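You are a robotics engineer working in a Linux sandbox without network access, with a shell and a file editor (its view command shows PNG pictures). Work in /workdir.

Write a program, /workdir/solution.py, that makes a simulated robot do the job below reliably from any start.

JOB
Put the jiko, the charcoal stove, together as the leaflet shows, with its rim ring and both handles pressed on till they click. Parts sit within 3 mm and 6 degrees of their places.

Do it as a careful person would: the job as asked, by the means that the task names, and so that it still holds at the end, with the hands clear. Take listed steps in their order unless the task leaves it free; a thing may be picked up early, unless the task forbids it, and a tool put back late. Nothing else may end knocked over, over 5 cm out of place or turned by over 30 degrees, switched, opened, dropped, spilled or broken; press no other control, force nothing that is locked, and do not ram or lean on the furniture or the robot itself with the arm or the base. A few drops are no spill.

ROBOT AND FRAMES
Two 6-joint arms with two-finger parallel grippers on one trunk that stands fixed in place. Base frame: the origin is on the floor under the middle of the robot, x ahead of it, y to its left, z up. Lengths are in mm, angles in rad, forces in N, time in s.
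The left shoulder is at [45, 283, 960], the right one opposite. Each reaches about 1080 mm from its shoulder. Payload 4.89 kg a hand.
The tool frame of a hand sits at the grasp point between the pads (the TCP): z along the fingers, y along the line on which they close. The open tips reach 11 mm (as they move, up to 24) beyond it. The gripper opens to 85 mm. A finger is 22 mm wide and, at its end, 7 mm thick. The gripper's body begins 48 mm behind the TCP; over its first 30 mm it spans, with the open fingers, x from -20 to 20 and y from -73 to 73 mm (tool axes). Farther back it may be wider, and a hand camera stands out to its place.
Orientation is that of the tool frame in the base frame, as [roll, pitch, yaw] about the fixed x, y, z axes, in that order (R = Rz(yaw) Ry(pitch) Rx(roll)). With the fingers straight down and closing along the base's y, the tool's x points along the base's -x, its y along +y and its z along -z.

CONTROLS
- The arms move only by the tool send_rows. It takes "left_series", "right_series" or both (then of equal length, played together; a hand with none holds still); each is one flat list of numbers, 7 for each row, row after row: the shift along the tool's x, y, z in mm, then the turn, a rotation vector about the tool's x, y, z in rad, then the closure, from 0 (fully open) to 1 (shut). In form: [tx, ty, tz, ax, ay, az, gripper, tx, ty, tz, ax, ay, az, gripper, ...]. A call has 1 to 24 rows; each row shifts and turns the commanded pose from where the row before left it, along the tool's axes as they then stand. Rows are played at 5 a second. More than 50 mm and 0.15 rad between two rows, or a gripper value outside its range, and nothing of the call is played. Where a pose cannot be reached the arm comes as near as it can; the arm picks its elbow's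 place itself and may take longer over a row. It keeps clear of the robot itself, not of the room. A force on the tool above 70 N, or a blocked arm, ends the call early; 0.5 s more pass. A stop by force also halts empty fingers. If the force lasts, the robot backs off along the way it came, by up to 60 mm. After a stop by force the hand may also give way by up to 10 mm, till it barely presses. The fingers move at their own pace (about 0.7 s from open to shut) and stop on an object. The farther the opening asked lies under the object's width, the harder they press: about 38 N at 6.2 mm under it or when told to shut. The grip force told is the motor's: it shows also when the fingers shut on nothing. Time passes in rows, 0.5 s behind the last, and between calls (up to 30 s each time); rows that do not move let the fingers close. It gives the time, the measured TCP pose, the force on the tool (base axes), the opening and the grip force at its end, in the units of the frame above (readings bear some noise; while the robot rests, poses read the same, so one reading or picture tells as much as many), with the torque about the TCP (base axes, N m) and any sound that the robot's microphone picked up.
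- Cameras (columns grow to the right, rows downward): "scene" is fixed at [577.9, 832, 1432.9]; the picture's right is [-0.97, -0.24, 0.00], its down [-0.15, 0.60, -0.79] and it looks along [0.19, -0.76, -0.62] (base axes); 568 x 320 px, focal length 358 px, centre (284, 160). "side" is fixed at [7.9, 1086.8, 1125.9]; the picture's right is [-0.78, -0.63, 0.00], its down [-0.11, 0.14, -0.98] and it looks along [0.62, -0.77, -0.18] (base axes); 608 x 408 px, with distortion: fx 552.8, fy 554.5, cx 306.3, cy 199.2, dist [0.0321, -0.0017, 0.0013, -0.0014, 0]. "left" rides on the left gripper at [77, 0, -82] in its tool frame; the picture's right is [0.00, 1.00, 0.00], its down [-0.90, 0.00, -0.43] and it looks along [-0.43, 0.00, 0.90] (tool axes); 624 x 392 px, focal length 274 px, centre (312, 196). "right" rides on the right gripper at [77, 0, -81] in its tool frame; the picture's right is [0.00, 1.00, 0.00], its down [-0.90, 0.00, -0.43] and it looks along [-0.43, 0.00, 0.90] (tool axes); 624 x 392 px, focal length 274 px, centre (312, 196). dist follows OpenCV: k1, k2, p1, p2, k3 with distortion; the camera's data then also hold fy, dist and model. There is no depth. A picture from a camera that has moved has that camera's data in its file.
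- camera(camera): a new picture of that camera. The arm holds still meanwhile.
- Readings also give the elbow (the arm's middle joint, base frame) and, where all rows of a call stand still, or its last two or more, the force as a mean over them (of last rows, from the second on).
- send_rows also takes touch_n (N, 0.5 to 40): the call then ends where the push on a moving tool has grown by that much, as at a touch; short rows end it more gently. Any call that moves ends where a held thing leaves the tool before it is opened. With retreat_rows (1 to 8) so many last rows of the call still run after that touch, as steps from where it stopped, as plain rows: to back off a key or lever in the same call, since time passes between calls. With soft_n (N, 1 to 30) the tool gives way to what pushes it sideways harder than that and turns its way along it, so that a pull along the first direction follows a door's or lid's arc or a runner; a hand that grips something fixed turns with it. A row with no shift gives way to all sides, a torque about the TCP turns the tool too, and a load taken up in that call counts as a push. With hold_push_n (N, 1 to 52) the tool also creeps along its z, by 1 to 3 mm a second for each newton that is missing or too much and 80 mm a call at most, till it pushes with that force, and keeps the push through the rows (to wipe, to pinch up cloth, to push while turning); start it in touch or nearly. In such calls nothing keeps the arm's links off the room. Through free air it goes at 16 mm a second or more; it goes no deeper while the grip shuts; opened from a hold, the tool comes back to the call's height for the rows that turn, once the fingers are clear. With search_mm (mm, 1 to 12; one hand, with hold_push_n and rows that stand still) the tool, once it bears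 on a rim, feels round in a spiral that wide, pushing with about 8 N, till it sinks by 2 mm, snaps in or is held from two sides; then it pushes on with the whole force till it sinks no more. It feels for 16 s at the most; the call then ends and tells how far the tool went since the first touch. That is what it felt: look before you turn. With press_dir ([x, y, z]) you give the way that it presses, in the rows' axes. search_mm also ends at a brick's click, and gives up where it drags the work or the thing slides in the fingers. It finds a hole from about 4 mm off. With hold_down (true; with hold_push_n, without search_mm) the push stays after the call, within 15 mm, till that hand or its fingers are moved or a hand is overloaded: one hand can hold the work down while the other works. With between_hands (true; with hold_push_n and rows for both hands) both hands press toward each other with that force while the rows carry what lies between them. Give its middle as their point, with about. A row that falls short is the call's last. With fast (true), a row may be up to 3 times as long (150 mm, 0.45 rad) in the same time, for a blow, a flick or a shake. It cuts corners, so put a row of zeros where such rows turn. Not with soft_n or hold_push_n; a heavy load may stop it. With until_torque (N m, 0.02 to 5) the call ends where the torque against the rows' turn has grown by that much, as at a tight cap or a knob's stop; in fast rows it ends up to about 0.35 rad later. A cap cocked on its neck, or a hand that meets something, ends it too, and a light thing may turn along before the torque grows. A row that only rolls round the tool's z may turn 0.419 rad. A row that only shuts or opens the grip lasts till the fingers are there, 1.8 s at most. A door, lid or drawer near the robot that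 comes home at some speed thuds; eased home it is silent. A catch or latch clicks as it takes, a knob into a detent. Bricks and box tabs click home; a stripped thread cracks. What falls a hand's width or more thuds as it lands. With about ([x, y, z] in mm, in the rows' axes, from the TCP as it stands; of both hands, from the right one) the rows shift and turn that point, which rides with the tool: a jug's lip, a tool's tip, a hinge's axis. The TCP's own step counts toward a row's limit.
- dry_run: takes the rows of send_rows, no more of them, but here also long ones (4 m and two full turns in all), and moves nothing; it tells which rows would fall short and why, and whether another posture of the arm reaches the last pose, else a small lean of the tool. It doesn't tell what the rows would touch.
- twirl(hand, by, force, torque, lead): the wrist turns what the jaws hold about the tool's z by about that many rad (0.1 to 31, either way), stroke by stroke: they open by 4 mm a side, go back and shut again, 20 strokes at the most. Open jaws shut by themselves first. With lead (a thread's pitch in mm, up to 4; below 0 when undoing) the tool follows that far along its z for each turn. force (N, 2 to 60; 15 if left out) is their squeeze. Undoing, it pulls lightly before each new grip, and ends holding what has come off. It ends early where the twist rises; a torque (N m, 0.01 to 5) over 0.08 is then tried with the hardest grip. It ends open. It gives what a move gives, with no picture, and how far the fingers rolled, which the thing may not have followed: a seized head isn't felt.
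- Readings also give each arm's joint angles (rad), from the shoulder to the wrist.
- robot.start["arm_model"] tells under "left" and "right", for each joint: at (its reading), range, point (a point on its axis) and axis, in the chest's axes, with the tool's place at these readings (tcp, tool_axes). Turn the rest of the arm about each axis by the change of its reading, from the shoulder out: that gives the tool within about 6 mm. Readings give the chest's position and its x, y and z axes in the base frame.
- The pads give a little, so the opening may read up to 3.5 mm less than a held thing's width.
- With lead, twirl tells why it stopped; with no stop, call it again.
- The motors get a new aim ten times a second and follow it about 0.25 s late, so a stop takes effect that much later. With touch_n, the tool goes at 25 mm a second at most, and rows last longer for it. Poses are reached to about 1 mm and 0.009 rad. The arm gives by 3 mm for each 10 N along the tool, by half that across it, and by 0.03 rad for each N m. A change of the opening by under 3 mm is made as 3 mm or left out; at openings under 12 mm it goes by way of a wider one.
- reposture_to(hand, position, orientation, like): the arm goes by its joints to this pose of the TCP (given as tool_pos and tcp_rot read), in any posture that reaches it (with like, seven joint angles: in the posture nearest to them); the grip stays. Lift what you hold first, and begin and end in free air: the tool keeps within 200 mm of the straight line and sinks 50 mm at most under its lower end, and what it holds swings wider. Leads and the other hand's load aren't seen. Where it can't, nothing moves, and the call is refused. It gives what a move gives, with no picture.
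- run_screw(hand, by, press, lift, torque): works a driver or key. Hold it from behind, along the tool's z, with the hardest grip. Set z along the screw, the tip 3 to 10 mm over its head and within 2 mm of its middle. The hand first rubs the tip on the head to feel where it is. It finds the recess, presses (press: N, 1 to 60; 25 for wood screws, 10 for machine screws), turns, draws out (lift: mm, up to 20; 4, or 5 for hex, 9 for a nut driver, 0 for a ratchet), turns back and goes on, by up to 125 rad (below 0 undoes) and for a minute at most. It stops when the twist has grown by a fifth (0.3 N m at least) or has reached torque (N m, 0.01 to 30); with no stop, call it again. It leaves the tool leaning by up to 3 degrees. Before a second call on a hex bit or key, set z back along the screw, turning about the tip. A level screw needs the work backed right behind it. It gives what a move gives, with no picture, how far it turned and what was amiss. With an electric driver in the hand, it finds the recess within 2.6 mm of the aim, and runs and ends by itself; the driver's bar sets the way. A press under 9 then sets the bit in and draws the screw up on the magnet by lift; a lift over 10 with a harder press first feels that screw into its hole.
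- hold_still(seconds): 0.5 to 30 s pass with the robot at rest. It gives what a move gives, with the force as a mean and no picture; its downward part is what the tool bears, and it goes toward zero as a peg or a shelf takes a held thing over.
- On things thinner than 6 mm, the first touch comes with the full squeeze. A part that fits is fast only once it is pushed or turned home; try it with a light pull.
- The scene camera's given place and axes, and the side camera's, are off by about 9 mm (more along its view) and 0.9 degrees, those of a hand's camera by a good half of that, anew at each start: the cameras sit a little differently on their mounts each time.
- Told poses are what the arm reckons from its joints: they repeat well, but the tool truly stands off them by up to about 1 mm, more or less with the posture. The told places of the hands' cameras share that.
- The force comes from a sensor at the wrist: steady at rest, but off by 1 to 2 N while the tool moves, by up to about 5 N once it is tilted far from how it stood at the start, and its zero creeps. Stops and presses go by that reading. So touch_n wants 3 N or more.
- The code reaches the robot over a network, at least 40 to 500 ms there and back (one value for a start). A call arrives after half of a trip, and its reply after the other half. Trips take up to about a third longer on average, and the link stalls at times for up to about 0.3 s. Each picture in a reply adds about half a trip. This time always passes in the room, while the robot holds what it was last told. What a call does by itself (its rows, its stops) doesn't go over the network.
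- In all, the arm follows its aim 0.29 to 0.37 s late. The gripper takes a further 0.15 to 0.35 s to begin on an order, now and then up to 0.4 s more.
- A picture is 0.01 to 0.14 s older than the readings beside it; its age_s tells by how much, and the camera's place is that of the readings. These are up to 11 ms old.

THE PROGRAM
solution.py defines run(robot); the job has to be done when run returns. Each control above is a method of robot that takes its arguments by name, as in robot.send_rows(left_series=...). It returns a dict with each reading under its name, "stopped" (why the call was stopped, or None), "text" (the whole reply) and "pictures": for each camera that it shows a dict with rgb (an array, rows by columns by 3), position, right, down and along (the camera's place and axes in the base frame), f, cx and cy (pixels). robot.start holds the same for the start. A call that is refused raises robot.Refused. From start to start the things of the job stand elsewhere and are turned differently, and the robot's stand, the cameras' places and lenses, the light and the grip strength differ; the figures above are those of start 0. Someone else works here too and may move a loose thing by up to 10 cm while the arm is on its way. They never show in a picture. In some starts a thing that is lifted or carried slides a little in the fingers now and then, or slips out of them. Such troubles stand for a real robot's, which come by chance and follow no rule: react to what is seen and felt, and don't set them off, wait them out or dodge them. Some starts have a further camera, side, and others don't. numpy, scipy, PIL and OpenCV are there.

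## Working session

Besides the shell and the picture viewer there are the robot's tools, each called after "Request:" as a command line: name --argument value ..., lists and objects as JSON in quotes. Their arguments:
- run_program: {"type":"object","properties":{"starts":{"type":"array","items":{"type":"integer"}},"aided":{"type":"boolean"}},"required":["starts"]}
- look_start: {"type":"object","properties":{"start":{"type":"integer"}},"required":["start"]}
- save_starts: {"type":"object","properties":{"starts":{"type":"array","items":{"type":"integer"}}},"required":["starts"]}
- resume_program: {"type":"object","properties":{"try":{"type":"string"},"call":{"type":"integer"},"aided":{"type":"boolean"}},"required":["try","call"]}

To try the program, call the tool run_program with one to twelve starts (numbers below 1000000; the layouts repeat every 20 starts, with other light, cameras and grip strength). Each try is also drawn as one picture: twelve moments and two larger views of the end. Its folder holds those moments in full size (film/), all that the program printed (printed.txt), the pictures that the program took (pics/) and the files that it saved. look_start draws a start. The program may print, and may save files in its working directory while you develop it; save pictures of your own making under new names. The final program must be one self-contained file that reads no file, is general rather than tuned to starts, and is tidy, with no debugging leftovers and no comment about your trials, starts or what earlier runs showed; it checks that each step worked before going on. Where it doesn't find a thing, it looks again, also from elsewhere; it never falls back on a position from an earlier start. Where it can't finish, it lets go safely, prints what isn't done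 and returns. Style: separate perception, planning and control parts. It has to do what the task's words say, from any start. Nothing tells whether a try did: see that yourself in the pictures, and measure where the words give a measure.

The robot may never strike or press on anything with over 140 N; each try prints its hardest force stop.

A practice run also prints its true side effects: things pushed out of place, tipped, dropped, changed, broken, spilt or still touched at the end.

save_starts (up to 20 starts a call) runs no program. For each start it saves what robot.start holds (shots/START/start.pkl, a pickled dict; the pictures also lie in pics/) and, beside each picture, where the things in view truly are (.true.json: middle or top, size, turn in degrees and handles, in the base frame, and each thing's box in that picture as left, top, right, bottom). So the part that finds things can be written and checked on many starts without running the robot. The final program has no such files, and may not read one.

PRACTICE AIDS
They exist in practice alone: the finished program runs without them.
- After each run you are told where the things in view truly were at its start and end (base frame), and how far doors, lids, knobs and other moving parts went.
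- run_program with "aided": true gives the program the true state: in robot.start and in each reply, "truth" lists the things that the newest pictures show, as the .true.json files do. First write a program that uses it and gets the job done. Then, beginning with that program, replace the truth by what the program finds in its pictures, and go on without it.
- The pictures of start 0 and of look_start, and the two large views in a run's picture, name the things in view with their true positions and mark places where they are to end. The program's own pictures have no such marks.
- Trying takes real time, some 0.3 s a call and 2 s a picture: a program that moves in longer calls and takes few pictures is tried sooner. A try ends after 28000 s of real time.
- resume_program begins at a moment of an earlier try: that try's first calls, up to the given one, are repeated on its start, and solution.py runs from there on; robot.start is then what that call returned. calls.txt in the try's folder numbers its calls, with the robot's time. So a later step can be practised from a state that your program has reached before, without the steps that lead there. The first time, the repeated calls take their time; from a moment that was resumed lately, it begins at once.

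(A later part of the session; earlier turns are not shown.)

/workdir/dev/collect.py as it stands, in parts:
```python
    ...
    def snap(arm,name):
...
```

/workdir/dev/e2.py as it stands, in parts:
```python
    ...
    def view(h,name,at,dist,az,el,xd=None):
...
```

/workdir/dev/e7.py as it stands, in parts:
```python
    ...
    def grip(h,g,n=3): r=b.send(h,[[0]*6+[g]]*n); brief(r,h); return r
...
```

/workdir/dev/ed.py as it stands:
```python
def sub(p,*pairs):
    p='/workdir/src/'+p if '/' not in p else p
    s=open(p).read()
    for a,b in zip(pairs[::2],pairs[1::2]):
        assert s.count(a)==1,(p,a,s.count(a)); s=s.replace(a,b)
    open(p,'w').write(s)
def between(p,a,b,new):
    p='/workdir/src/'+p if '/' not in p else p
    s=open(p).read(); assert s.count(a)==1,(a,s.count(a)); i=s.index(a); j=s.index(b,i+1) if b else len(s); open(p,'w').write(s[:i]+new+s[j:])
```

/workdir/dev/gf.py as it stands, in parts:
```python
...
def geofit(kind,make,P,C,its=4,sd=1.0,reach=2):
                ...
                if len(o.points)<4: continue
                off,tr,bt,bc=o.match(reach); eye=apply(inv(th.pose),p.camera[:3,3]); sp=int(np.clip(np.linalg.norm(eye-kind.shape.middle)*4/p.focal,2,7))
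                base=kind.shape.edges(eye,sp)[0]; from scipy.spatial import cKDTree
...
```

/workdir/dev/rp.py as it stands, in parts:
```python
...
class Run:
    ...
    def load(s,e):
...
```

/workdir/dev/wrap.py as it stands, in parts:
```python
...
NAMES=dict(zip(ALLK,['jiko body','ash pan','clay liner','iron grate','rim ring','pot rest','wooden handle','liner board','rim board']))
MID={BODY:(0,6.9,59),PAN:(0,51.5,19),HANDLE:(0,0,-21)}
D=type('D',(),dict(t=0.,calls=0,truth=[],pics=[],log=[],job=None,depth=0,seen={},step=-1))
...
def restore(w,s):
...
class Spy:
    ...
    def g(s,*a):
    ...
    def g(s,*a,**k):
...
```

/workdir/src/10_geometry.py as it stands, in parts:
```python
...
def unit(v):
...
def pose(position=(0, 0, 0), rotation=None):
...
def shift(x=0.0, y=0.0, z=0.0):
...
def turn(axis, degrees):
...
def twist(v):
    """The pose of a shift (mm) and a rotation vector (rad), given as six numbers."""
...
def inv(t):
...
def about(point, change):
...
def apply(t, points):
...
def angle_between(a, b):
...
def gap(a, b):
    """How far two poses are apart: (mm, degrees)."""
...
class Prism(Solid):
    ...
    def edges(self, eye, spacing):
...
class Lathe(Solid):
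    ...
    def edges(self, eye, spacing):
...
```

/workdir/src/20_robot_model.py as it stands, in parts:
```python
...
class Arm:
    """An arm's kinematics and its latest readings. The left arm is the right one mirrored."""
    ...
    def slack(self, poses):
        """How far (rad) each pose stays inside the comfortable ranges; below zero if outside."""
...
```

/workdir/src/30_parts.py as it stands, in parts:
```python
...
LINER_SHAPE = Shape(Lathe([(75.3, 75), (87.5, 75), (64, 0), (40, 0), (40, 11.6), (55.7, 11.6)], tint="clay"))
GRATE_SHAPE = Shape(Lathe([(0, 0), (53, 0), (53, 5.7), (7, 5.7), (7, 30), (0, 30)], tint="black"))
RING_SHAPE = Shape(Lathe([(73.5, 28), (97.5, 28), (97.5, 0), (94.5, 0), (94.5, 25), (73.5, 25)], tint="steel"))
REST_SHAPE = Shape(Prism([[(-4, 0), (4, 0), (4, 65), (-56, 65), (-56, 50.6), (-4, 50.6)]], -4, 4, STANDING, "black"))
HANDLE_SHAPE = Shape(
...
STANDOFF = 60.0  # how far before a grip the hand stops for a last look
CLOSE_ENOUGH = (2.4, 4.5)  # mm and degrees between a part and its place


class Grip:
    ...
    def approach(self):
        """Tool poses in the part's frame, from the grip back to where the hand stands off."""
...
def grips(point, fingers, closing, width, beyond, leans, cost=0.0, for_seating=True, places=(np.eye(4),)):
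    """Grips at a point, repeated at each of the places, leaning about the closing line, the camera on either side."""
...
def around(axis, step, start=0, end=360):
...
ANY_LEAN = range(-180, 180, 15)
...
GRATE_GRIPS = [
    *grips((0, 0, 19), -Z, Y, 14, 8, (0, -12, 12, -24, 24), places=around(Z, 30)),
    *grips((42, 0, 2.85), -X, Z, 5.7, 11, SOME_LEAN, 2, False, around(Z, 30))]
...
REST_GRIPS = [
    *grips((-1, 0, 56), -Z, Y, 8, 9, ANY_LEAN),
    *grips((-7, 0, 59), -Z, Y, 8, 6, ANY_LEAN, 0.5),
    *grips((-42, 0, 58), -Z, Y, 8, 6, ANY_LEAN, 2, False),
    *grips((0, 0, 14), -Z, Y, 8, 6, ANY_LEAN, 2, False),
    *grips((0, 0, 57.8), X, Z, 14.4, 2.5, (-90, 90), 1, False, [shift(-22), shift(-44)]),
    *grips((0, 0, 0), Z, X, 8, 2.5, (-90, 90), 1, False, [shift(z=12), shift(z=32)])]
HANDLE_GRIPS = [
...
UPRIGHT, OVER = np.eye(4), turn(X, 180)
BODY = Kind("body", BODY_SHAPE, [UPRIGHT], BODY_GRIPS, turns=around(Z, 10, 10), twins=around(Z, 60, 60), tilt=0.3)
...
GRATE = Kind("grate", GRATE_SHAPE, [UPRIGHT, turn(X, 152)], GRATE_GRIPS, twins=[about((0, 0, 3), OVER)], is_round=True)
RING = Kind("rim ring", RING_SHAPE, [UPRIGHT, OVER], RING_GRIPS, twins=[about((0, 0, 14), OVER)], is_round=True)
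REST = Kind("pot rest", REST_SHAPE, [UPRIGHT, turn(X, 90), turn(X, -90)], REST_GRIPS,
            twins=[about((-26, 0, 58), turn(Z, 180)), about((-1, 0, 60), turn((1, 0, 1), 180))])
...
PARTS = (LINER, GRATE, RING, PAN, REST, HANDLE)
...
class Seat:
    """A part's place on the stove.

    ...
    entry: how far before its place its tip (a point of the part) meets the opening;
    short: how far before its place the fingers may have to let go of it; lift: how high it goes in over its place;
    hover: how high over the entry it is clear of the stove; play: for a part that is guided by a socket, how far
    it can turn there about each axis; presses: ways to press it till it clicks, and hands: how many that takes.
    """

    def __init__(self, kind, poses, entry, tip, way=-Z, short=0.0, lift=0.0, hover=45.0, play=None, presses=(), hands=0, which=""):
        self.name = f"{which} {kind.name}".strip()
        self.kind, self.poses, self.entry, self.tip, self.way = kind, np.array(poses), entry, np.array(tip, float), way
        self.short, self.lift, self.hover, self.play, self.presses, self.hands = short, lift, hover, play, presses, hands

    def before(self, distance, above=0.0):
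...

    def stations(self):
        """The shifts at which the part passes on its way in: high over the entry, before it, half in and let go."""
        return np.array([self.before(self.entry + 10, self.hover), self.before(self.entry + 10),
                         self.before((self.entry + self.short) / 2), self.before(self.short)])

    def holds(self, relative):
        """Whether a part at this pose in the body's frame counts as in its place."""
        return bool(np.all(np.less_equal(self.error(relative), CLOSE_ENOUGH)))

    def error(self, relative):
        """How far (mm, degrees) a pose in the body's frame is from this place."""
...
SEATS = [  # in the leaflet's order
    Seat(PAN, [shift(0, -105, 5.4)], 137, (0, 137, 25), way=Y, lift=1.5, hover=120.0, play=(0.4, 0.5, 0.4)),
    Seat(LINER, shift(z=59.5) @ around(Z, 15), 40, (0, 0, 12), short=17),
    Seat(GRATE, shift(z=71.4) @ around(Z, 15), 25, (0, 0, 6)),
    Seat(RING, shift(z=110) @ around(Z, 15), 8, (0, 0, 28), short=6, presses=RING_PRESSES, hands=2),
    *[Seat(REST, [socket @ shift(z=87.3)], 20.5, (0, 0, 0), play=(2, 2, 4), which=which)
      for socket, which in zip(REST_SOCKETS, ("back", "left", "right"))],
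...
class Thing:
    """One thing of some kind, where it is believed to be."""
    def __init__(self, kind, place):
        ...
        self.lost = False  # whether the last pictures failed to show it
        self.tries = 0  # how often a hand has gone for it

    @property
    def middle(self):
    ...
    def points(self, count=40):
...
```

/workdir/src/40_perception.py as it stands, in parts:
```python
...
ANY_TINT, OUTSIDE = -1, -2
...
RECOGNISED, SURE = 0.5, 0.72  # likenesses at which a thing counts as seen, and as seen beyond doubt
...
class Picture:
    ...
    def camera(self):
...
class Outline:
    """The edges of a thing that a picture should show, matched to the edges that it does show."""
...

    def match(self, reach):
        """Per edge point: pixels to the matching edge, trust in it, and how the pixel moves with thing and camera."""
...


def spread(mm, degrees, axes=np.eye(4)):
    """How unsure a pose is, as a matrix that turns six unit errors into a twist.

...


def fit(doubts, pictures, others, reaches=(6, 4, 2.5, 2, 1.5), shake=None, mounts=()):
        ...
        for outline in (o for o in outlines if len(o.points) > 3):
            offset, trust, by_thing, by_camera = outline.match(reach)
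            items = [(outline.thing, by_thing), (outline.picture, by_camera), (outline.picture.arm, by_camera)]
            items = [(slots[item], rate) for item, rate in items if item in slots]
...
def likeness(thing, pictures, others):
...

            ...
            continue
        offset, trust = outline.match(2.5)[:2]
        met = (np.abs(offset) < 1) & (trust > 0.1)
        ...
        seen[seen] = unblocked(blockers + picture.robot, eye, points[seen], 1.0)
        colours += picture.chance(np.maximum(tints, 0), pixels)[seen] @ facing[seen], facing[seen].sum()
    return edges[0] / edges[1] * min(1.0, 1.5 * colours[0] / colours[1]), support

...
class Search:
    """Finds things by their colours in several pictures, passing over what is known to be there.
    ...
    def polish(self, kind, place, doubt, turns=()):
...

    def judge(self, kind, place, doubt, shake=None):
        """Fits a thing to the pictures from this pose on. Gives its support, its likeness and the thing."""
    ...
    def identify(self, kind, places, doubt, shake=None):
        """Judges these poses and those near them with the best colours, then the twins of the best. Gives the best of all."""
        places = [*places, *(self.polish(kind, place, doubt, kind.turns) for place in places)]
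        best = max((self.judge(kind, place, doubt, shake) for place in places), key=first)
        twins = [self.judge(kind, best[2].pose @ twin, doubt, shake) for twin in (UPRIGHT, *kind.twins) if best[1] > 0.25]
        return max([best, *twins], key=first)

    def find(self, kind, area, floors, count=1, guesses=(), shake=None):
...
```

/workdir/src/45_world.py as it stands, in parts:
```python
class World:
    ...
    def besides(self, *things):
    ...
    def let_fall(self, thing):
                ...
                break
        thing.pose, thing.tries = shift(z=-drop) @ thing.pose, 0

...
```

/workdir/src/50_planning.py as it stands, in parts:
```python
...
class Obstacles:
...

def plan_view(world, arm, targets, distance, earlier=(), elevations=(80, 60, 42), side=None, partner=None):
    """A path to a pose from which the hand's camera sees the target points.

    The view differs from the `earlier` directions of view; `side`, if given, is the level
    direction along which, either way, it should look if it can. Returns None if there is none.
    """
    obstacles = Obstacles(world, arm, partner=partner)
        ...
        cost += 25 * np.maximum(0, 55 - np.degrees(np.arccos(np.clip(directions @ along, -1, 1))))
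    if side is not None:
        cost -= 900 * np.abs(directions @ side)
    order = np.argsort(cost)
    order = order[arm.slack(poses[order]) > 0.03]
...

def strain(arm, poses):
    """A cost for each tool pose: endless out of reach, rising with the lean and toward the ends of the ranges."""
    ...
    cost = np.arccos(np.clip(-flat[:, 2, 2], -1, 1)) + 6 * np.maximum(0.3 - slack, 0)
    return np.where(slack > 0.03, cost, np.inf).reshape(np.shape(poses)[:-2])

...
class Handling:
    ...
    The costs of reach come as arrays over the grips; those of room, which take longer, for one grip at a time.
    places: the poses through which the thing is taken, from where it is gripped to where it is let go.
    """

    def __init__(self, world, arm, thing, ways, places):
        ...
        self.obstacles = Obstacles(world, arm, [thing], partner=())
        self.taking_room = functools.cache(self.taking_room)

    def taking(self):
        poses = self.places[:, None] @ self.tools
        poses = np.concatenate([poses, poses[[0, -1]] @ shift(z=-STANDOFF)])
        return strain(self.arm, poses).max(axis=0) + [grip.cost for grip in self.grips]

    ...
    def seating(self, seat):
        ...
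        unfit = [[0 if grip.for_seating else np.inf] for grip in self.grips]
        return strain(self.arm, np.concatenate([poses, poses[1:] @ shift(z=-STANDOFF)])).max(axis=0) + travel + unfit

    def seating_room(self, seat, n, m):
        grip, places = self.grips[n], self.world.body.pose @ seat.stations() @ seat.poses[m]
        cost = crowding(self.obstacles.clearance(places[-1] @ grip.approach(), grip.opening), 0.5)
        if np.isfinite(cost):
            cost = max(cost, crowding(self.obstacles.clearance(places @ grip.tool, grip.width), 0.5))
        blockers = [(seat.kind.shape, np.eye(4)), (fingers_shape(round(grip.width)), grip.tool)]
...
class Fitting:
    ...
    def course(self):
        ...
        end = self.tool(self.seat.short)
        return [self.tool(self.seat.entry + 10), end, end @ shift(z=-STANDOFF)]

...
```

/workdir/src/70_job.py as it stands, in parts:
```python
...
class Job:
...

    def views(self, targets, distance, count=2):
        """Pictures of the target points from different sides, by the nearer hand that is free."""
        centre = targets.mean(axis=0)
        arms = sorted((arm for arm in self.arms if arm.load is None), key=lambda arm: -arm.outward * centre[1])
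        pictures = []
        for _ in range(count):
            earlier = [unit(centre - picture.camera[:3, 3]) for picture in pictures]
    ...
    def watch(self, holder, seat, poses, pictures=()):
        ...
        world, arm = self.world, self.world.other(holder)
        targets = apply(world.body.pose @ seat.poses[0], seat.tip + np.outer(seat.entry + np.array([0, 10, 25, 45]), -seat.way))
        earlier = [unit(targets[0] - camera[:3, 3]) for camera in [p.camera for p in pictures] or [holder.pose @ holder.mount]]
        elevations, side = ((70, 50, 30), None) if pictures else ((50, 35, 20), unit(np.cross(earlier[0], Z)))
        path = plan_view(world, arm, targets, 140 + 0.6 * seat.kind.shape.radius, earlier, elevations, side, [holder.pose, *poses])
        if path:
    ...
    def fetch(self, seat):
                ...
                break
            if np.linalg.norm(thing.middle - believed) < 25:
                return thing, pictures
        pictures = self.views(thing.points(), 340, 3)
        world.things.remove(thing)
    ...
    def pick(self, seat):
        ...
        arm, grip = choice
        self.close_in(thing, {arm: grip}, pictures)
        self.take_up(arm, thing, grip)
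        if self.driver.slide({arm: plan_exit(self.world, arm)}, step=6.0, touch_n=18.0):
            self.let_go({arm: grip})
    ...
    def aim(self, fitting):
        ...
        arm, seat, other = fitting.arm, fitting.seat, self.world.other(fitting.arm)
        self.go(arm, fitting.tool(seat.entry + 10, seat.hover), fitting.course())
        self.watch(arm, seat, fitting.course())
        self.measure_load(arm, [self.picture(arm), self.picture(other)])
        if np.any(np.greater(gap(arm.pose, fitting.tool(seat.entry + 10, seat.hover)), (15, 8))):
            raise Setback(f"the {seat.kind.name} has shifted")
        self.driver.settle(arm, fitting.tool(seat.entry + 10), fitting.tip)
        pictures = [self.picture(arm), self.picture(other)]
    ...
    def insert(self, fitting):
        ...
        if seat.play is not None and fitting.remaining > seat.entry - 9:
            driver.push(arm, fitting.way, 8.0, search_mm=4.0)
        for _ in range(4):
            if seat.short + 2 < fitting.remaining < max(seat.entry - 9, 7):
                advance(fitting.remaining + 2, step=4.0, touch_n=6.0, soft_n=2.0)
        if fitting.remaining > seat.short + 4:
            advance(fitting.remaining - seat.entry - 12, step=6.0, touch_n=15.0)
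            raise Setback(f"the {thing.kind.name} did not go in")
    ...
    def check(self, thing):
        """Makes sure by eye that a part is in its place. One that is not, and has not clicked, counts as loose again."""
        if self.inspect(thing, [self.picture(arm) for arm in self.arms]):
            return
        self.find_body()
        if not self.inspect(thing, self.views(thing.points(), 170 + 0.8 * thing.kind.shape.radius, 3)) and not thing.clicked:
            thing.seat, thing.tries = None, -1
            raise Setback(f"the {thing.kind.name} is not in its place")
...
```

```bash
cd /workdir && python - <<'E'
exec(open('dev/ed.py').read())
between('40_perception.py','    def match(self, reach):','def spread(','''    def scan(self, reach):
        """Looks across the outline at each point, every half pixel up to the reach.

        Gives those steps and, for each point and step: the slope of the light (with a step more at both ends),
        the contrast, and how well the tints on the two sides agree with the thing's.
        """
        picture = self.picture
        q, normals = self.seen()
        steps = np.arange(-reach - 2, reach + 2.01, 0.5)
        lines = (q[:, :2] / q[:, 2:] * picture.focal + picture.centre)[:, None] + steps[:, None] * normals[:, None]
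        along = normals[:, None, ::-1] * [1, -1]
        profile = sum(cv2.remap(picture.light, np.float32(lines + k * along), None, cv2.INTER_CUBIC,
                                borderMode=cv2.BORDER_REPLICATE) for k in (-1.5, 0, 1.5)) / 3
        slope, contrast = (np.linalg.norm(p[:, 4:-2] - p[:, 2:-4], axis=2) for p in (profile, 255 * np.maximum(profile, 1e-4) ** 0.23))
        agreement = 1.0
        for own, facing, pixels in ((*self.sides, lines[:, :-8]), (*self.sides[::-1], lines[:, 8:])):
            tint = np.where(own == OUTSIDE, facing, own)[:, None]
            chance = picture.chance(np.maximum(tint, 0), (pixels[..., 0], pixels[..., 1]))
            agreement = agreement * np.where(tint < 0, 0.7, np.where(own[:, None] == OUTSIDE, 1 - chance, chance))
        return steps[4:-4], slope, contrast[:, 1:-1], agreement

    def seen(self):
        """The points in the camera's frame, and the outline's normals in the picture."""
        relative = inv(self.picture.camera) @ self.thing.pose
        q = apply(relative, self.points)
        return q, unit(np.cross(q, self.tangents @ relative[:3, :3].T)[:, :2])

    def rates(self):
        """How many pixels each point moves across the outline for a twist of the thing, and for one of the camera."""
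        q, normals = self.seen()
        pull = np.column_stack([normals, -(normals * q[:, :2]).sum(axis=1) / q[:, 2]]) * self.picture.focal / q[:, 2:]
        local = pull @ self.picture.camera[:3, :3].T @ self.thing.pose[:3, :3]
        return np.hstack([local, np.cross(self.points - self.thing.kind.shape.middle, local)]), -np.hstack([pull, np.cross(q, pull)])

    def match(self, reach):
        """For each point: the pixels to the matching edge, and the trust in that match."""
        steps, slope, contrast, agreement = self.scan(reach)
        before, here, after = slope[:, :-2], slope[:, 1:-1], slope[:, 2:]
        score = np.minimum(contrast, 28) * (0.25 + agreement) * np.exp(-(steps / reach) ** 2) * (here > before) * (here >= after)
        best = np.arange(len(score)), score.argmax(axis=1)
        a, b, c = before[best], here[best], after[best]
        offset = steps[best[1]] + np.clip(0.25 * (a - c) / np.minimum(a - 2 * b + c, -1e-12), -0.25, 0.25)
        return offset, np.clip((contrast[best] - 4) / 12, 0, 1) * (0.4 + 0.6 * agreement[best]) * (score[best] > 0)


''')
sub('40_perception.py','''            offset, trust, by_thing, by_camera = outline.match(reach)
''','''            (offset, trust), (by_thing, by_camera) = outline.match(reach), outline.rates()
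''','outline.match(2.5)[:2]','outline.match(2.5)',
'''    def judge(self, kind, place, doubt, shake=None):''','''    def snap(self, kind, place, doubt):
        """The pose near this one at which the thing's outline meets the most edges."""
        outlines = [o for o in (Outline(picture, Thing(kind, place), self.known) for picture in self.pictures) if len(o.points) > 3]
        if not outlines:
            return place
        merits = []
        for outline in outlines:
            _, _, contrast, agreement = outline.scan(60)
            merit = np.clip((contrast - 4) / 12, 0, 1) * (0.25 + agreement) * np.where(outline.is_crease, 0.5, 1)[:, None]
            merits.append(cv2.blur(cv2.dilate(merit, np.ones((1, 3))), (5, 1)))
        merits, rates = np.concatenate(merits), np.concatenate([outline.rates()[0] for outline in outlines]) @ doubt
        parents = np.zeros((1, 6))
        for generation in range(10):
            steps = self.dice.normal(size=(600, 6)) * self.dice.uniform(0.1, 1.3, (600, 1)) * 0.8 ** generation
            children = np.concatenate([parents, parents[self.dice.integers(len(parents), size=600)] + steps])
            columns = np.clip(2 * children @ rates.T + merits.shape[1] / 2, 0, merits.shape[1] - 1).astype(int)
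            total = merits[np.arange(len(merits)), columns].sum(axis=1) - np.square(children).sum(axis=1)
            parents = children[np.argsort(-total)[:20]]
        return place @ about(kind.shape.middle, twist(doubt @ parents[0]))

    def judge(self, kind, place, doubt, shake=None):''')
sub('30_parts.py','(53, 5.7), (7, 5.7), (7, 30), (0, 30)]','(53, 5.5), (7.8, 5.5), (7.8, 29.4), (0, 29.4)]',
'(4, 65), (-56, 65), (-56, 50.6), (-4, 50.6)]','(4, 64.4), (-56, 64.4), (-56, 50), (-4, 50)]',
'-Z, Y, 14, 8, (0, -12, 12, -24, 24), places=around(Z, 30))','-Z, Y, 15.6, 8, (0, -12, 12, -24, 24), places=around(Z, 30))',
'socket @ shift(z=87.3)], 20.5,','socket @ shift(z=88)], 19.7,')
E
sed -i 's/off,tr,bt,bc=o.match(reach)/(off,tr),(bt,bc)=o.match(reach),o.rates()/' dev/gf.py
cat > dev/tb.py <<'E'
# benchmark: recovery of a held or seated part's pose after a random slide
exec(open('/workdir/dev/rp.py').read())
if len(sys.argv)>3: exec(open(sys.argv[3]).read())
k,n=map(int,sys.argv[1:3]); dice=np.random.default_rng(k); res={}; t0=time.process_time()
for run in (200,202,203,204,205,206,207,208,209,213)[k::n]:
    r=Run(f'015_start{run}')
    for e in r.log:
        if e['name']!='refine' or len(e['args'][0])!=2: continue
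        w,a,ps=r.load(e); t=a[0][0]
        if os.environ.get('K','') not in t.kind.name: continue
        w.track(w.body,ps); ok=w.track(t,ps); w.refine(*a); ref=t.pose
        c=apply(t.pose,np.array(MID.get(t.kind,t.kind.shape.middle))); ts=[u for u in D.truth if u['name']==NAMES[t.kind]]
        tb=[u for u in D.truth if u['name']==NAMES[BODY]][0]; eb=apply(w.body.pose,np.array(MID[BODY]))-tb['centre']
        err=min((c-u['centre']-eb for u in ts),key=np.linalg.norm); key=(t.kind.name,'seated' if t.seat else f'held{len(ps)}'); R=res.setdefault(key,dict(err=[],out=[]))
        R['err'].append(err)
        if np.linalg.norm(err)>3 or not ok: print(run,e['call'],key,'ERR',err,ok); continue
        arm=next((x for x in w.arms if x.load is t),None)
        for i in range(2):
            if arm: G=arm.pose; v=np.r_[dice.normal()*6,0,dice.normal()*6,0,dice.normal()*.13,0]; w.move(t,G@twist(v)@inv(G)@ref)
            else: w.move(t,ref@about(t.kind.shape.middle,twist(np.r_[dice.normal(size=3)*4,dice.normal(size=3)*.06])))
            ok=w.track(t,ps)
            if ok: w.refine([t],ps)
            m=t.kind.shape.middle; d=np.linalg.norm(apply(t.pose,m)-apply(ref,m)); ang=angle_between(t.pose[:3,2],ref[:3,2])
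            R['out'].append('L' if not ok else 'g' if d<2.5 and ang<3 else 'W'); w.move(t,ref)
            if R['out'][-1]=='W' and os.environ.get('V'): print(run,e['call'],key,f'wrong {d:.1f} {ang:.1f}')
pickle.dump(res,open(f'/tmp/tb{k}.pkl','wb')); print('cpu',time.process_time()-t0)
E
cat > dev/tb.sh <<'E'
python dev/tb.py 0 2 $1 & python dev/tb.py 1 2 $1; wait
python - <<'P'
import pickle,numpy as np
R={}
for k in (0,1):
    for key,v in pickle.load(open(f'/tmp/tb{k}.pkl','rb')).items():
        r=R.setdefault(key,dict(err=[],out=[])); r['err']+=v['err']; r['out']+=v['out']
for key,v in sorted(R.items()):
    e=np.array(v['err']); print(f'{key[0]:11s}{key[1]:7s} n={len(e):3d} mean {e.mean(0).round(1)} rms {np.sqrt((e**2).mean(0)).round(1)} max {np.linalg.norm(e,axis=1).max():.1f}',{c:v['out'].count(c) for c in 'gLW'})
P
E
sh dev/tb.sh
```

```text
202 190 ('grate', 'seated') ERR [ 0.7 -2.6 -1.6] True
202 203 ('grate', 'seated') ERR [3.1 0.1 0.2] True
202 236 ('grate', 'seated') ERR [ 2.6 -0.3 -2.2] True
204 353 ('pot rest', 'held3') ERR [3.1 4.9 0.4] True
204 361 ('pot rest', 'seated') ERR [ 4.6  8.7 -3.3] True
204 467 ('pot rest', 'seated') ERR [ 4.9  8.1 -0.4] True
206 177 ('grate', 'seated') ERR [ 1.4 -2.5 -3.5] True
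206 191 ('grate', 'seated') ERR [-2.  -2.6 -0. ] True
206 226 ('grate', 'seated') ERR [-0.8  1.4 -3.3] True
206 439 ('pot rest', 'held2') ERR [ 0.4 -0.4 -5.2] True
208 178 ('grate', 'seated') ERR [ 2.4 -0.7 -2.7] True
213 78 ('ash pan', 'held2') ERR [ 0.8 -4.3  0.5] True
213 189 ('grate', 'seated') ERR [ 1.8  0.4 -2.8] True
cpu 122.06388752999999
203 84 ('ash pan', 'seated') ERR [-3.2  1.4 -1. ] True
203 151 ('grate', 'seated') ERR [ 0.8  2.9 -0.9] True
205 95 ('ash pan', 'held2') ERR [-0.9  3.3  0.9] True
207 81 ('ash pan', 'held2') ERR [-2.5 -2.4  0.6] True
207 333 ('pot rest', 'seated') ERR [-0.3  0.3 -3.2] True
207 346 ('pot rest', 'seated') ERR [-0.6  0.1 -5.2] True
207 544 ('pot rest', 'seated') ERR [ 0.1  0.1 -3.6] True
cpu 122.68767693299999
ash pan    held2   n= 11 mean [-1.2 -0.8  0.9] rms [1.5 2.  1.1] max 4.4 {'g': 8, 'L': 7, 'W': 1}
ash pan    held3   n= 10 mean [-0.7  0.2  0.5] rms [1.  0.4 0.7] max 2.0 {'g': 13, 'L': 5, 'W': 2}
ash pan    seated  n= 18 mean [-1.7  0.  -0.4] rms [1.8 0.6 0.6] max 3.6 {'g': 8, 'L': 10, 'W': 16}
clay liner held2   n= 10 mean [-0.3  0.   0.3] rms [0.7 0.4 0.6] max 1.7 {'g': 11, 'L': 9, 'W': 0}
clay liner held3   n= 10 mean [-0.6  0.   0.2] rms [0.6 0.3 0.4] max 1.4 {'g': 16, 'L': 4, 'W': 0}
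clay liner seated  n= 10 mean [-0.5 -0.1  0.4] rms [0.6 0.6 0.4] max 1.4 {'g': 20, 'L': 0, 'W': 0}
grate      held2   n= 12 mean [-0.1 -0.2 -0.1] rms [0.4 0.6 0.6] max 1.3 {'g': 13, 'L': 9, 'W': 2}
grate      held3   n= 12 mean [ 0.1 -0.4 -0.6] rms [1.1 1.  0.7] max 2.5 {'g': 20, 'L': 4, 'W': 0}
grate      seated  n= 16 mean [ 0.5 -0.4 -1.5] rms [1.7 1.5 1.9] max 4.5 {'g': 6, 'L': 3, 'W': 5}
handle     held2   n= 16 mean [ 0.1 -0.1 -0.5] rms [0.7 0.5 0.9] max 1.8 {'g': 23, 'L': 4, 'W': 5}
handle     held3   n= 16 mean [ 0.2  0.  -0.4] rms [0.9 0.4 0.6] max 2.5 {'g': 23, 'L': 4, 'W': 5}
handle     seated  n= 16 mean [-0.1  0.2 -0.2] rms [0.6 0.4 0.6] max 1.6 {'g': 16, 'L': 1, 'W': 15}
pot rest   held2   n= 31 mean [-0.2  0.1 -0.4] rms [0.6 0.6 1. ] max 5.2 {'g': 51, 'L': 3, 'W': 6}
pot rest   held3   n= 28 mean [-0.2  0.3 -0.1] rms [0.8 1.  0.5] max 5.8 {'g': 45, 'L': 1, 'W': 8}
pot rest   seated  n= 53 mean [ 0.1  0.5 -0.5] rms [1.  1.7 1.2] max 10.4 {'g': 28, 'L': 28, 'W': 40}
rim ring   held2   n= 10 mean [-0.5 -0.1  0.3] rms [0.5 0.5 0.5] max 1.4 {'g': 8, 'L': 11, 'W': 1}
rim ring   held3   n= 10 mean [-0.5  0.1  0.1] rms [0.6 0.3 0.5] max 1.3 {'g': 11, 'L': 9, 'W': 0}
rim ring   seated  n= 20 mean [-0.4  0.3  0.6] rms [0.7 0.5 0.6] max 1.5 {'g': 39, 'L': 0, 'W': 1}
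```

```bash
cd /workdir && python - <<'E'
exec(open('dev/ed.py').read())
between('45_world.py','    def track(self, thing, pictures):','    def refine(','''    def track(self, thing, pictures):
        """Follows a thing from where it was believed to be. Tells whether it was seen.

        A pose farther off is taken only if the pictures speak clearly for it.
        """
        search = Search(pictures, self.besides(thing), self.table)
        kind, doubt, shake = thing.kind, self.doubt(thing), spread(1, 0.15)
        wide = 3 * doubt if thing.seat is None else spread(6, 6)
        near = best = search.judge(kind, thing.pose, doubt, shake)
        for guess in (search.snap, search.polish, search.snap):
            if guess == search.snap or best[1] < SURE:
                best = max(best, search.judge(kind, guess(kind, best[2].pose, wide), doubt, shake), key=first)
        return self.accept(thing, [near] if best[0] < near[0] + 6 + 0.1 * abs(near[0]) and near[1] > RECOGNISED else [near, best])

''')
E
sh dev/tb.sh
```

```text
202 190 ('grate', 'seated') ERR [ 0.7 -2.6 -1.6] True
202 203 ('grate', 'seated') ERR [3.1 0.1 0.2] True
202 236 ('grate', 'seated') ERR [ 2.6 -0.3 -2.2] True
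204 467 ('pot rest', 'seated') ERR [ 3.3  5.9 -0.4] True
206 177 ('grate', 'seated') ERR [ 1.4 -2.5 -3.5] True
206 191 ('grate', 'seated') ERR [-2.  -2.6 -0. ] True
206 226 ('grate', 'seated') ERR [-0.8  1.4 -3.3] True
206 439 ('pot rest', 'held2') ERR [ 0.4 -0.4 -5.2] True
208 178 ('grate', 'seated') ERR [ 2.4 -0.7 -2.7] True
213 78 ('ash pan', 'held2') ERR [ 0.8 -4.3  0.5] True
213 189 ('grate', 'seated') ERR [ 1.8  0.4 -2.8] True
cpu 426.87401057799997
203 84 ('ash pan', 'seated') ERR [-3.2  1.4 -1. ] True
203 151 ('grate', 'seated') ERR [ 0.8  2.9 -0.9] True
205 95 ('ash pan', 'held2') ERR [-0.9  3.3  0.9] True
207 81 ('ash pan', 'held2') ERR [-2.5 -2.4  0.6] True
207 333 ('pot rest', 'seated') ERR [-0.3  0.3 -3.2] True
207 346 ('pot rest', 'seated') ERR [-0.6  0.1 -5.2] True
207 544 ('pot rest', 'seated') ERR [ 0.1  0.1 -3.6] True
cpu 432.479697581
ash pan    held2   n= 11 mean [-1.2 -0.9  0.9] rms [1.5 2.  1.1] max 4.4 {'g': 14, 'L': 0, 'W': 2}
ash pan    held3   n= 10 mean [-0.7  0.2  0.5] rms [1.  0.4 0.7] max 2.0 {'g': 20, 'L': 0, 'W': 0}
ash pan    seated  n= 18 mean [-1.7  0.  -0.4] rms [1.8 0.6 0.6] max 3.6 {'g': 25, 'L': 0, 'W': 9}
clay liner held2   n= 10 mean [-0.3  0.   0.3] rms [0.7 0.4 0.6] max 1.7 {'g': 20, 'L': 0, 'W': 0}
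clay liner held3   n= 10 mean [-0.6  0.   0.2] rms [0.6 0.3 0.4] max 1.4 {'g': 20, 'L': 0, 'W': 0}
clay liner seated  n= 10 mean [-0.5 -0.1  0.4] rms [0.6 0.6 0.4] max 1.4 {'g': 20, 'L': 0, 'W': 0}
grate      held2   n= 12 mean [-0.1 -0.2 -0.1] rms [0.4 0.6 0.6] max 1.3 {'g': 23, 'L': 1, 'W': 0}
grate      held3   n= 12 mean [ 0.1 -0.4 -0.6] rms [1.1 1.  0.7] max 2.5 {'g': 24, 'L': 0, 'W': 0}
grate      seated  n= 16 mean [ 0.5 -0.4 -1.5] rms [1.7 1.5 1.9] max 4.5 {'g': 7, 'L': 0, 'W': 7}
handle     held2   n= 16 mean [ 0.1 -0.1 -0.6] rms [0.7 0.5 0.9] max 1.8 {'g': 31, 'L': 0, 'W': 1}
handle     held3   n= 16 mean [ 0.2  0.  -0.4] rms [0.9 0.4 0.6] max 2.5 {'g': 30, 'L': 1, 'W': 1}
handle     seated  n= 16 mean [-0.1  0.2 -0.2] rms [0.6 0.4 0.6] max 1.6 {'g': 26, 'L': 0, 'W': 6}
pot rest   held2   n= 31 mean [-0.2  0.1 -0.4] rms [0.5 0.6 1. ] max 5.2 {'g': 58, 'L': 0, 'W': 2}
pot rest   held3   n= 28 mean [-0.3  0.1 -0.1] rms [0.5 0.5 0.5] max 2.3 {'g': 54, 'L': 0, 'W': 2}
pot rest   seated  n= 53 mean [ 0.   0.3 -0.5] rms [0.6 1.  1.1] max 6.7 {'g': 66, 'L': 1, 'W': 31}
rim ring   held2   n= 10 mean [-0.5 -0.1  0.3] rms [0.5 0.5 0.5] max 1.4 {'g': 19, 'L': 1, 'W': 0}
rim ring   held3   n= 10 mean [-0.5  0.1  0.1] rms [0.6 0.3 0.5] max 1.3 {'g': 20, 'L': 0, 'W': 0}
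rim ring   seated  n= 20 mean [-0.4  0.3  0.6] rms [0.7 0.5 0.6] max 1.5 {'g': 40, 'L': 0, 'W': 0}
```

```bash
cd /workdir && ls runs/015_start207/state_2*.pkl runs/015_start203/state_3*.pkl | tr '\n' ' '; cat > dev/x6.py <<'E'
exec(open('/workdir/dev/rp.py').read())
def world(run,n):
    w=World([Arm('left'),Arm('right')]); restore(w,pickle.load(open(f'/workdir/runs/{run}/state_{n}.pkl','rb'))); return w
if __name__=='__main__':
  for run,n,si in (('015_start207',235,4),('015_start207',254,4),('015_start206',363,6),('015_start206',392,6),('015_start204',324,6)):
    w=world(run,n); arm=next(a for a in w.arms if a.load); seat=SEATS[si]; h=Handling(w,arm,arm.load,[arm.grip],[arm.load.pose]); g=arm.grip
    P=w.body.pose@seat.stations()@seat.poses[0]
    print(run,n,w.body.pose[:3,3],'reach',h.seating(seat)[0],'slack',arm.slack(P@g.tool).round(2).tolist(),arm.slack(P[-1]@g.approach()).round(2).tolist(),'clear',h.obstacles.clearance(P@g.tool,g.width),h.obstacles.clearance(P[-1]@g.approach(),g.opening))
  w=world('015_start203',364); t=w.loose(REST)[0]; print(t.pose, t.points(300)[:,2].min()-w.table)
  for arm in w.arms:
    h=Handling(w,arm,t,REST.grips,[t.pose]); c=h.taking()
    for n in np.argsort(c)[:8]: g=REST.grips[n]; print(arm.side,g.width,g.point,f'{c[n]:.1f}',h.obstacles.clearance(t.pose@g.approach(),g.opening),h.obstacles.clearance(t.pose@g.tool,g.width),f'{h.own_room(n):.1f}')
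E
python dev/x6.py
```

```text
runs/015_start203/state_304.pkl runs/015_start203/state_326.pkl runs/015_start203/state_332.pkl runs/015_start203/state_341.pkl runs/015_start203/state_360.pkl runs/015_start203/state_364.pkl runs/015_start203/state_368.pkl runs/015_start203/state_372.pkl runs/015_start203/state_376.pkl runs/015_start203/state_380.pkl runs/015_start203/state_384.pkl runs/015_start203/state_388.pkl runs/015_start207/state_220.pkl runs/015_start207/state_235.pkl runs/015_start207/state_240.pkl runs/015_start207/state_254.pkl runs/015_start207/state_259.pkl runs/015_start207/state_26.pkl runs/015_start207/state_272.pkl runs/015_start207/state_295.pkl 015_start207 235 [850.1 -97.7 740.7] reach [3.] slack [0.1, 0.16, 0.18, 0.18] [0.18, 0.26, 0.34, 0.44] clear [24.  24.   6.1 -0.1] [ 0.6  5.8 18.6 24. ]
015_start207 254 [850.1 -97.7 740.7] reach [3.3] slack [0.06, 0.13, 0.15, 0.16] [0.16, 0.23, 0.31, 0.42] clear [24.  24.   6.   0.1] [ 0.7  5.6 18.5 24. ]
015_start206 363 [847.8  37.3 740.2] reach [inf] slack [0.01, 0.17, 0.22, 0.24] [0.24, 0.21, 0.17, 0.07] clear [24.  24.   5.3  2.6] [ 3.1  8.5 24.  24. ]
015_start206 392 [847.8  37.3 740.2] reach [inf] slack [0.01, 0.17, 0.22, 0.25] [0.25, 0.21, 0.17, 0.07] clear [24.  24.   6.5  1.9] [ 2.5  9.9 24.  24. ]
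015_start204 324 [798.9   1.9 741.6] reach [0.1] slack [0.39, 0.48, 0.51, 0.52] [0.52, 0.51, 0.48, 0.44] clear [24.  22.6  3.4  0.3] [ 0.3  7.8 24.  24. ]
[[ -0.6  -0.    0.8 643. ]
 [  0.8  -0.    0.6 -95.9]
 [  0.    1.    0.  744. ]
 [  0.    0.    0.    1. ]] -1.6020410113718526
left 8 [ 0.  0. 32.] 2.5 [-3.3 -5.2 -0.1 24. ] [-3.3] 7.0
left 8 [ 0.  0. 32.] 2.5 [ 0.3 14.3 24.  24. ] [-0.] 7.0
left 14.4 [-22.    0.   57.8] 2.5 [-1.  -3.4 -4.9 -1. ] [-0.6] 7.0
left 14.4 [-44.    0.   57.8] 2.5 [-2.3 -1.3 -3.4 -1.4] [-2.] 7.4
left 8 [ 0.  0. 12.] 2.5 [ 0.2 14.2 24.  24. ] [-0.1] 8.2
left 8 [ 0.  0. 12.] 2.5 [-2.1 -1.  -0.2 24. ] [-2.1] 8.1
left 14.4 [-22.    0.   57.8] 2.7 [-1.  -3.4 -4.9 -1. ] [-0.6] 7.0
left 14.4 [-44.    0.   57.8] 2.7 [-2.3 -1.3 -3.4 -1.4] [-2.] 7.4
right 8 [ 0.  0. 32.] 2.5 [ 0.3 14.3 24.  24. ] [-0.] 7.0
right 8 [ 0.  0. 12.] 2.5 [ 0.2 14.2 24.  24. ] [-0.1] 8.2
right 14.4 [-22.    0.   57.8] 2.5 [-1.  -3.4 -4.9 -1. ] [-0.6] 7.0
right 14.4 [-22.    0.   57.8] 2.5 [-1.  -3.4 -4.9 -1. ] [-0.6] 7.0
right 14.4 [-44.    0.   57.8] 2.5 [-2.3 -1.3 -3.4 -1.4] [-2.] 7.4
right 14.4 [-44.    0.   57.8] 2.5 [-2.3 -1.3 -3.4 -1.4] [-2.] 7.4
right 8 [ 0.  0. 12.] 3.7 [-2.1 -1.  -0.2 24. ] [-2.1] 8.1
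right 8 [ 0.  0. 32.] 3.7 [-3.3 -5.2 -0.1 24. ] [-3.3] 7.0
```

```bash
cd /workdir && python - <<'E'
exec(open('dev/ed.py').read())
sub('45_world.py','''            if guess == search.snap or best[1] < SURE:
                best = max(best, search.judge(kind, guess(kind, best[2].pose, wide), doubt, shake), key=first)
        return self.accept(thing, [near] if best[0] < near[0] + 6 + 0.1 * abs(near[0]) and near[1] > RECOGNISED else [near, best])
''','''            best = max(best, search.judge(kind, guess(kind, best[2].pose, wide), doubt, shake), key=first)
            if best[1] > SURE:
                break
        clearly_better = best[0] > near[0] + 6 + 0.1 * abs(near[0]) or near[1] <= RECOGNISED
        return self.accept(thing, [near, best] if clearly_better else [near])
''')
sub('40_perception.py','''        colours += picture.chance(np.maximum(tints, 0), pixels)[seen] @ facing[seen], facing[seen].sum()
    return edges[0] / edges[1] * min(1.0, 1.5 * colours[0] / colours[1]), support''',
'''        chances = [picture.chance(np.maximum(tints, 0), np.add(pixels, [[du], [dv]])) for du in (-1, 1) for dv in (-1, 1)]
        colours += np.max(chances, axis=0)[seen] @ facing[seen], facing[seen].sum()
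    return edges[0] / edges[1] * min(1.0, 1.5 * colours[0] / colours[1]), support''',
'''        places = [*places, *(self.polish(kind, place, doubt, kind.turns) for place in places)]
        best = max((self.judge(kind, place, doubt, shake) for place in places), key=first)
        twins = [self.judge(kind, best[2].pose @ twin, doubt, shake) for twin in (UPRIGHT, *kind.twins) if best[1] > 0.25]
''','''        places = [*places, *(self.polish(kind, place, doubt, kind.turns) for place in places)]
        best = max((self.judge(kind, place, doubt, shake) for place in places), key=first)
        twins = [self.judge(kind, self.snap(kind, best[2].pose @ twin, doubt), doubt, shake)
                 for twin in (UPRIGHT, *kind.twins) if best[1] > 0.25]
''')
sub('30_parts.py','''    *grips((-1, 0, 56), -Z, Y, 8, 9, ANY_LEAN),
    *grips((-7, 0, 59), -Z, Y, 8, 6, ANY_LEAN, 0.5),
''','''    *grips((1.5, 0, 56), -Z, Y, 8, 9, ANY_LEAN),
    *grips((-7, 0, 59), -Z, Y, 8, 6, ANY_LEAN, 1),
''','''    *grips((0, 0, 57.8), X, Z, 14.4, 2.5, (-90, 90), 1, False, [shift(-22), shift(-44)]),
    *grips((0, 0, 0), Z, X, 8, 2.5, (-90, 90), 1, False, [shift(z=12), shift(z=32)])]''',
'''    *[grip for beyond, cost in ((2.5, 1), (0.5, 2)) for grip in (
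        *grips((0, 0, 57.2), X, Z, 14.4, beyond, (-90, 90), cost, False, [shift(-28), shift(-44)]),
        *grips((0, 0, 0), Z, X, 8, beyond, (-90, 90), cost, False, [shift(z=12), shift(z=28)]))]]''',
'''[UPRIGHT, turn(X, 90), turn(X, -90)], REST_GRIPS''','''[*around(X, 90), turn(Y, -43), turn(Y, 90)], REST_GRIPS''',
'''19.7, (0, 0, 0), play=(2, 2, 4), which=which)''','''19.7, (0, 0, 0), short=3, play=(2, 2, 4), which=which)''',
'''    Seat(GRATE, shift(z=71.4) @ around(Z, 15), 25, (0, 0, 6)),''','''    Seat(GRATE, shift(z=71.4) @ around(Z, 15), 6, (0, 0, 6), aiming=68, hover=15.0, tolerance=(4.5, 4.5)),''',
'''    short: how far before its place the fingers may have to let go of it; lift: how high it goes in over its place;
    hover: how high over the entry it is clear of the stove; play: for a part that is guided by a socket, how far
    it can turn there about each axis; presses: ways to press it till it clicks, and hands: how many that takes.
    """

    def __init__(self, kind, poses, entry, tip, way=-Z, short=0.0, lift=0.0, hover=45.0, play=None, presses=(), hands=0, which=""):
''','''    aiming: how far before the opening it is last measured; hover: how high over that it is clear of the stove;
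    short: how far before its place the fingers may have to let go of it; lift: how high it goes in over its place;
    play: for a part that is guided by a socket, how far it can turn there about each axis;
    presses: ways to press it till it clicks, and hands: how many that takes;
    tolerance: how far (mm, degrees) from its place it may be measured.
    """

    def __init__(self, kind, poses, entry, tip, way=-Z, aiming=10.0, hover=45.0, short=0.0, lift=0.0, play=None,
                 presses=(), hands=0, tolerance=(2.4, 4.5), which=""):
''','''        self.short, self.lift, self.hover, self.play, self.presses, self.hands = short, lift, hover, play, presses, hands
''','''        self.start, self.hover, self.short, self.lift = entry + aiming, hover, short, lift
        self.play, self.presses, self.hands, self.tolerance = play, presses, hands, tolerance
''','''[self.before(self.entry + 10, self.hover), self.before(self.entry + 10),''','''[self.before(self.start, self.hover), self.before(self.start),''',
'self.error(relative), CLOSE_ENOUGH)','self.error(relative), self.tolerance)',
'''CLOSE_ENOUGH = (2.4, 4.5)  # mm and degrees between a part and its place
''','',
'''        self.tries = 0  # how often a hand has gone for it
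''','''        self.tries = 0  # how often a hand has gone for it
        self.snags = np.zeros((0, 3))  # the directions, in its own frame, in which fingers have failed to grip it
''')
sub('45_world.py','thing.pose, thing.tries = shift(z=-drop) @ thing.pose, 0','thing.pose, thing.tries, thing.snags = shift(z=-drop) @ thing.pose, 0, thing.snags[:0]')
sub('50_planning.py','''elevations=(80, 60, 42), side=None, partner=None):''','''elevations=(80, 60, 42), partner=None):''',
'''    The view differs from the `earlier` directions of view; `side`, if given, is the level
    direction along which, either way, it should look if it can. Returns None if there is none.
''','''    It looks, as far as it can, across the `earlier` directions of view. Returns None if there is no such pose.
''','''    if side is not None:
        cost -= 900 * np.abs(directions @ side)
''','''    if earlier:
        cost -= 900 * np.abs(directions @ np.linalg.svd([*earlier, 0.3 * Z])[2][-1])
''','''def strain(arm, poses):''','''def strain(arm, poses, least=0.03):''','np.where(slack > 0.03, cost, np.inf)','np.where(slack > least, cost, np.inf)',
'''        self.taking_room = functools.cache(self.taking_room)
''','''        self.taking_room = functools.cache(self.taking_room)
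        self.snagged = (self.tools[:, :3, 2] @ thing.snags.T > 0.92).sum(axis=1)
        self.least_room, self.least_slack = (-2.0, -0.04) if thing is arm.load else (0.5, 0.04)
''','''    places: the poses through which the thing is taken, from where it is gripped to where it is let go.
''','''    places: the poses through which the thing is taken, from where it is gripped to where it is let go.
    For a part that is in the hand already, less room and reach will do than are planned for beforehand.
''','''.max(axis=0) + [grip.cost for grip in self.grips]''','''.max(axis=0) + [grip.cost for grip in self.grips] + 1.5 * self.snagged''',
'''        return strain(self.arm, np.concatenate([poses, poses[1:] @ shift(z=-STANDOFF)])).max(axis=0) + travel + unfit''',
'''        return strain(self.arm, np.concatenate([poses, poses[1:] @ shift(z=-STANDOFF)]), self.least_slack).max(axis=0) + travel + unfit''',
'grip.approach(), grip.opening), 0.5)','grip.approach(), grip.opening), self.least_room)',
'grip.tool, grip.width), 0.5))','grip.tool, grip.width), self.least_room))',
'return [self.tool(self.seat.entry + 10), end,','return [self.tool(self.seat.start), end,')
sub('70_job.py','''    def views(self, targets, distance, count=2):
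        """Pictures of the target points from different sides, by the nearer hand that is free."""
''','''    def views(self, targets, distance, count=2, pictures=()):
        """Pictures of the target points from different sides, by the nearer hand that is free, after any that are given."""
''','''        pictures = []
        for _ in range(count):''','''        pictures = list(pictures)
        for _ in range(count):''',
'''seat.tip + np.outer(seat.entry + np.array([0, 10, 25, 45]), -seat.way))''','''seat.tip + np.outer(seat.start + np.array([-10, 0, 15, 35]), -seat.way))''',
'''        elevations, side = ((70, 50, 30), None) if pictures else ((50, 35, 20), unit(np.cross(earlier[0], Z)))
''','''        elevations = (70, 50, 30) if pictures else (50, 35, 20)
''','earlier, elevations, side, [holder.pose','earlier, elevations, [holder.pose',
'''            if np.linalg.norm(thing.middle - believed) < 25:
''','''            if np.linalg.norm(thing.middle - believed) < 25:
                world.look_for(PARTS, pictures, thing.middle)
''',
'''        self.close_in(thing, {arm: grip}, pictures)
        self.take_up(arm, thing, grip)
''','''        thing.snags = np.vstack([thing.snags, grip.tool[:3, 2]])
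        self.close_in(thing, {arm: grip}, pictures)
        self.take_up(arm, thing, grip)
''',
'self.go(arm, fitting.tool(seat.entry + 10, seat.hover), fitting.course())','self.go(arm, fitting.tool(seat.start, seat.hover), fitting.course())',
'gap(arm.pose, fitting.tool(seat.entry + 10, seat.hover))','gap(arm.pose, fitting.tool(seat.start, seat.hover))',
'self.driver.settle(arm, fitting.tool(seat.entry + 10), fitting.tip)','self.driver.settle(arm, fitting.tool(seat.start), fitting.tip)',
'''            driver.push(arm, fitting.way, 8.0, search_mm=4.0)
''','''            driver.push(arm, fitting.way, 8.0, search_mm=4.0)
            driver.relax(arm, free)
''',
'advance(fitting.remaining - seat.entry - 12, step','advance(fitting.remaining - seat.start - 2, step',
'''        if self.inspect(thing, [self.picture(arm) for arm in self.arms]):
            return
        self.find_body()
        if not self.inspect(thing, self.views(thing.points(), 170 + 0.8 * thing.kind.shape.radius, 3)) and not thing.clicked:
''','''        distance = 160 + 0.8 * thing.kind.shape.radius
        if self.inspect(thing, self.views(thing.points(), distance, 1, [self.picture(arm) for arm in self.arms])):
            return
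        self.find_body()
        if not self.inspect(thing, self.views(thing.points(), distance, 3)) and not thing.clicked:
''')
E
grep -n "snags" src/*; (python dev/ts.py 0 2 015_ & python dev/ts.py 1 2 015_; wait)
```

```text
src/30_parts.py:212:        self.snags = np.zeros((0, 3))  # the directions, in its own frame, in which fingers have failed to grip it
src/45_world.py:65:        thing.pose, thing.tries, thing.snags = shift(z=-drop) @ thing.pose, 0, thing.snags[:0]
src/50_planning.py:202:        self.snagged = (self.tools[:, :3, 2] @ thing.snags.T > 0.92).sum(axis=1)
src/70_job.py:177:        thing.snags = np.vstack([thing.snags, grip.tool[:3, 2]])
015_start200  28s  bod:85  ash:85  cla:88  gra:93  rin:89  res:88 88 81  han:84 85  lin:92  rim:94 
015_start202  28s  bod:88  ash:84  cla:88  gra:92  rin:92  res:89 83 78  han:85 89  lin:83  rim:91 
015_start203  28s  bod:85  ash:84  cla:88  gra:94  rin:89  res:93 91 90  han:86 86  lin:82  rim:92 
015_start204  30s  bod:86  ash:89  cla:88  gra:95  rin:89  res:91 87 86  han:90 87  lin:93  rim:97 
015_start205  28s  bod:86  ash:84  cla:90  gra:94  rin:90  res:89 87 92  han:85 85  lin:85  rim:93 
015_start206  28s  bod:84  ash:87  cla:87  gra:95  rin:92  res:89 91 89  han:90 84  lin:83  rim:95 
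015_start208  25s  bod:83  ash:89  cla:89  gra:93  rin:88  res:88 91 82  han:87 84  lin:89  rim:93 
015_start207  27s  bod:85  ash:91  cla:88  gra:95  rin:88  res:91 91 89  han:90 83  lin:84  rim:95 
015_start213  27s  bod:83  ash:78  cla:87  gra:91  rin:93  res:86 90 81  han:83 77  lin:94  rim:93 
015_start209  29s  bod:88  ash:90  cla:91  gra:95  rin:92  res:90 84 84  han:90 90  lin:90  rim:97 
```

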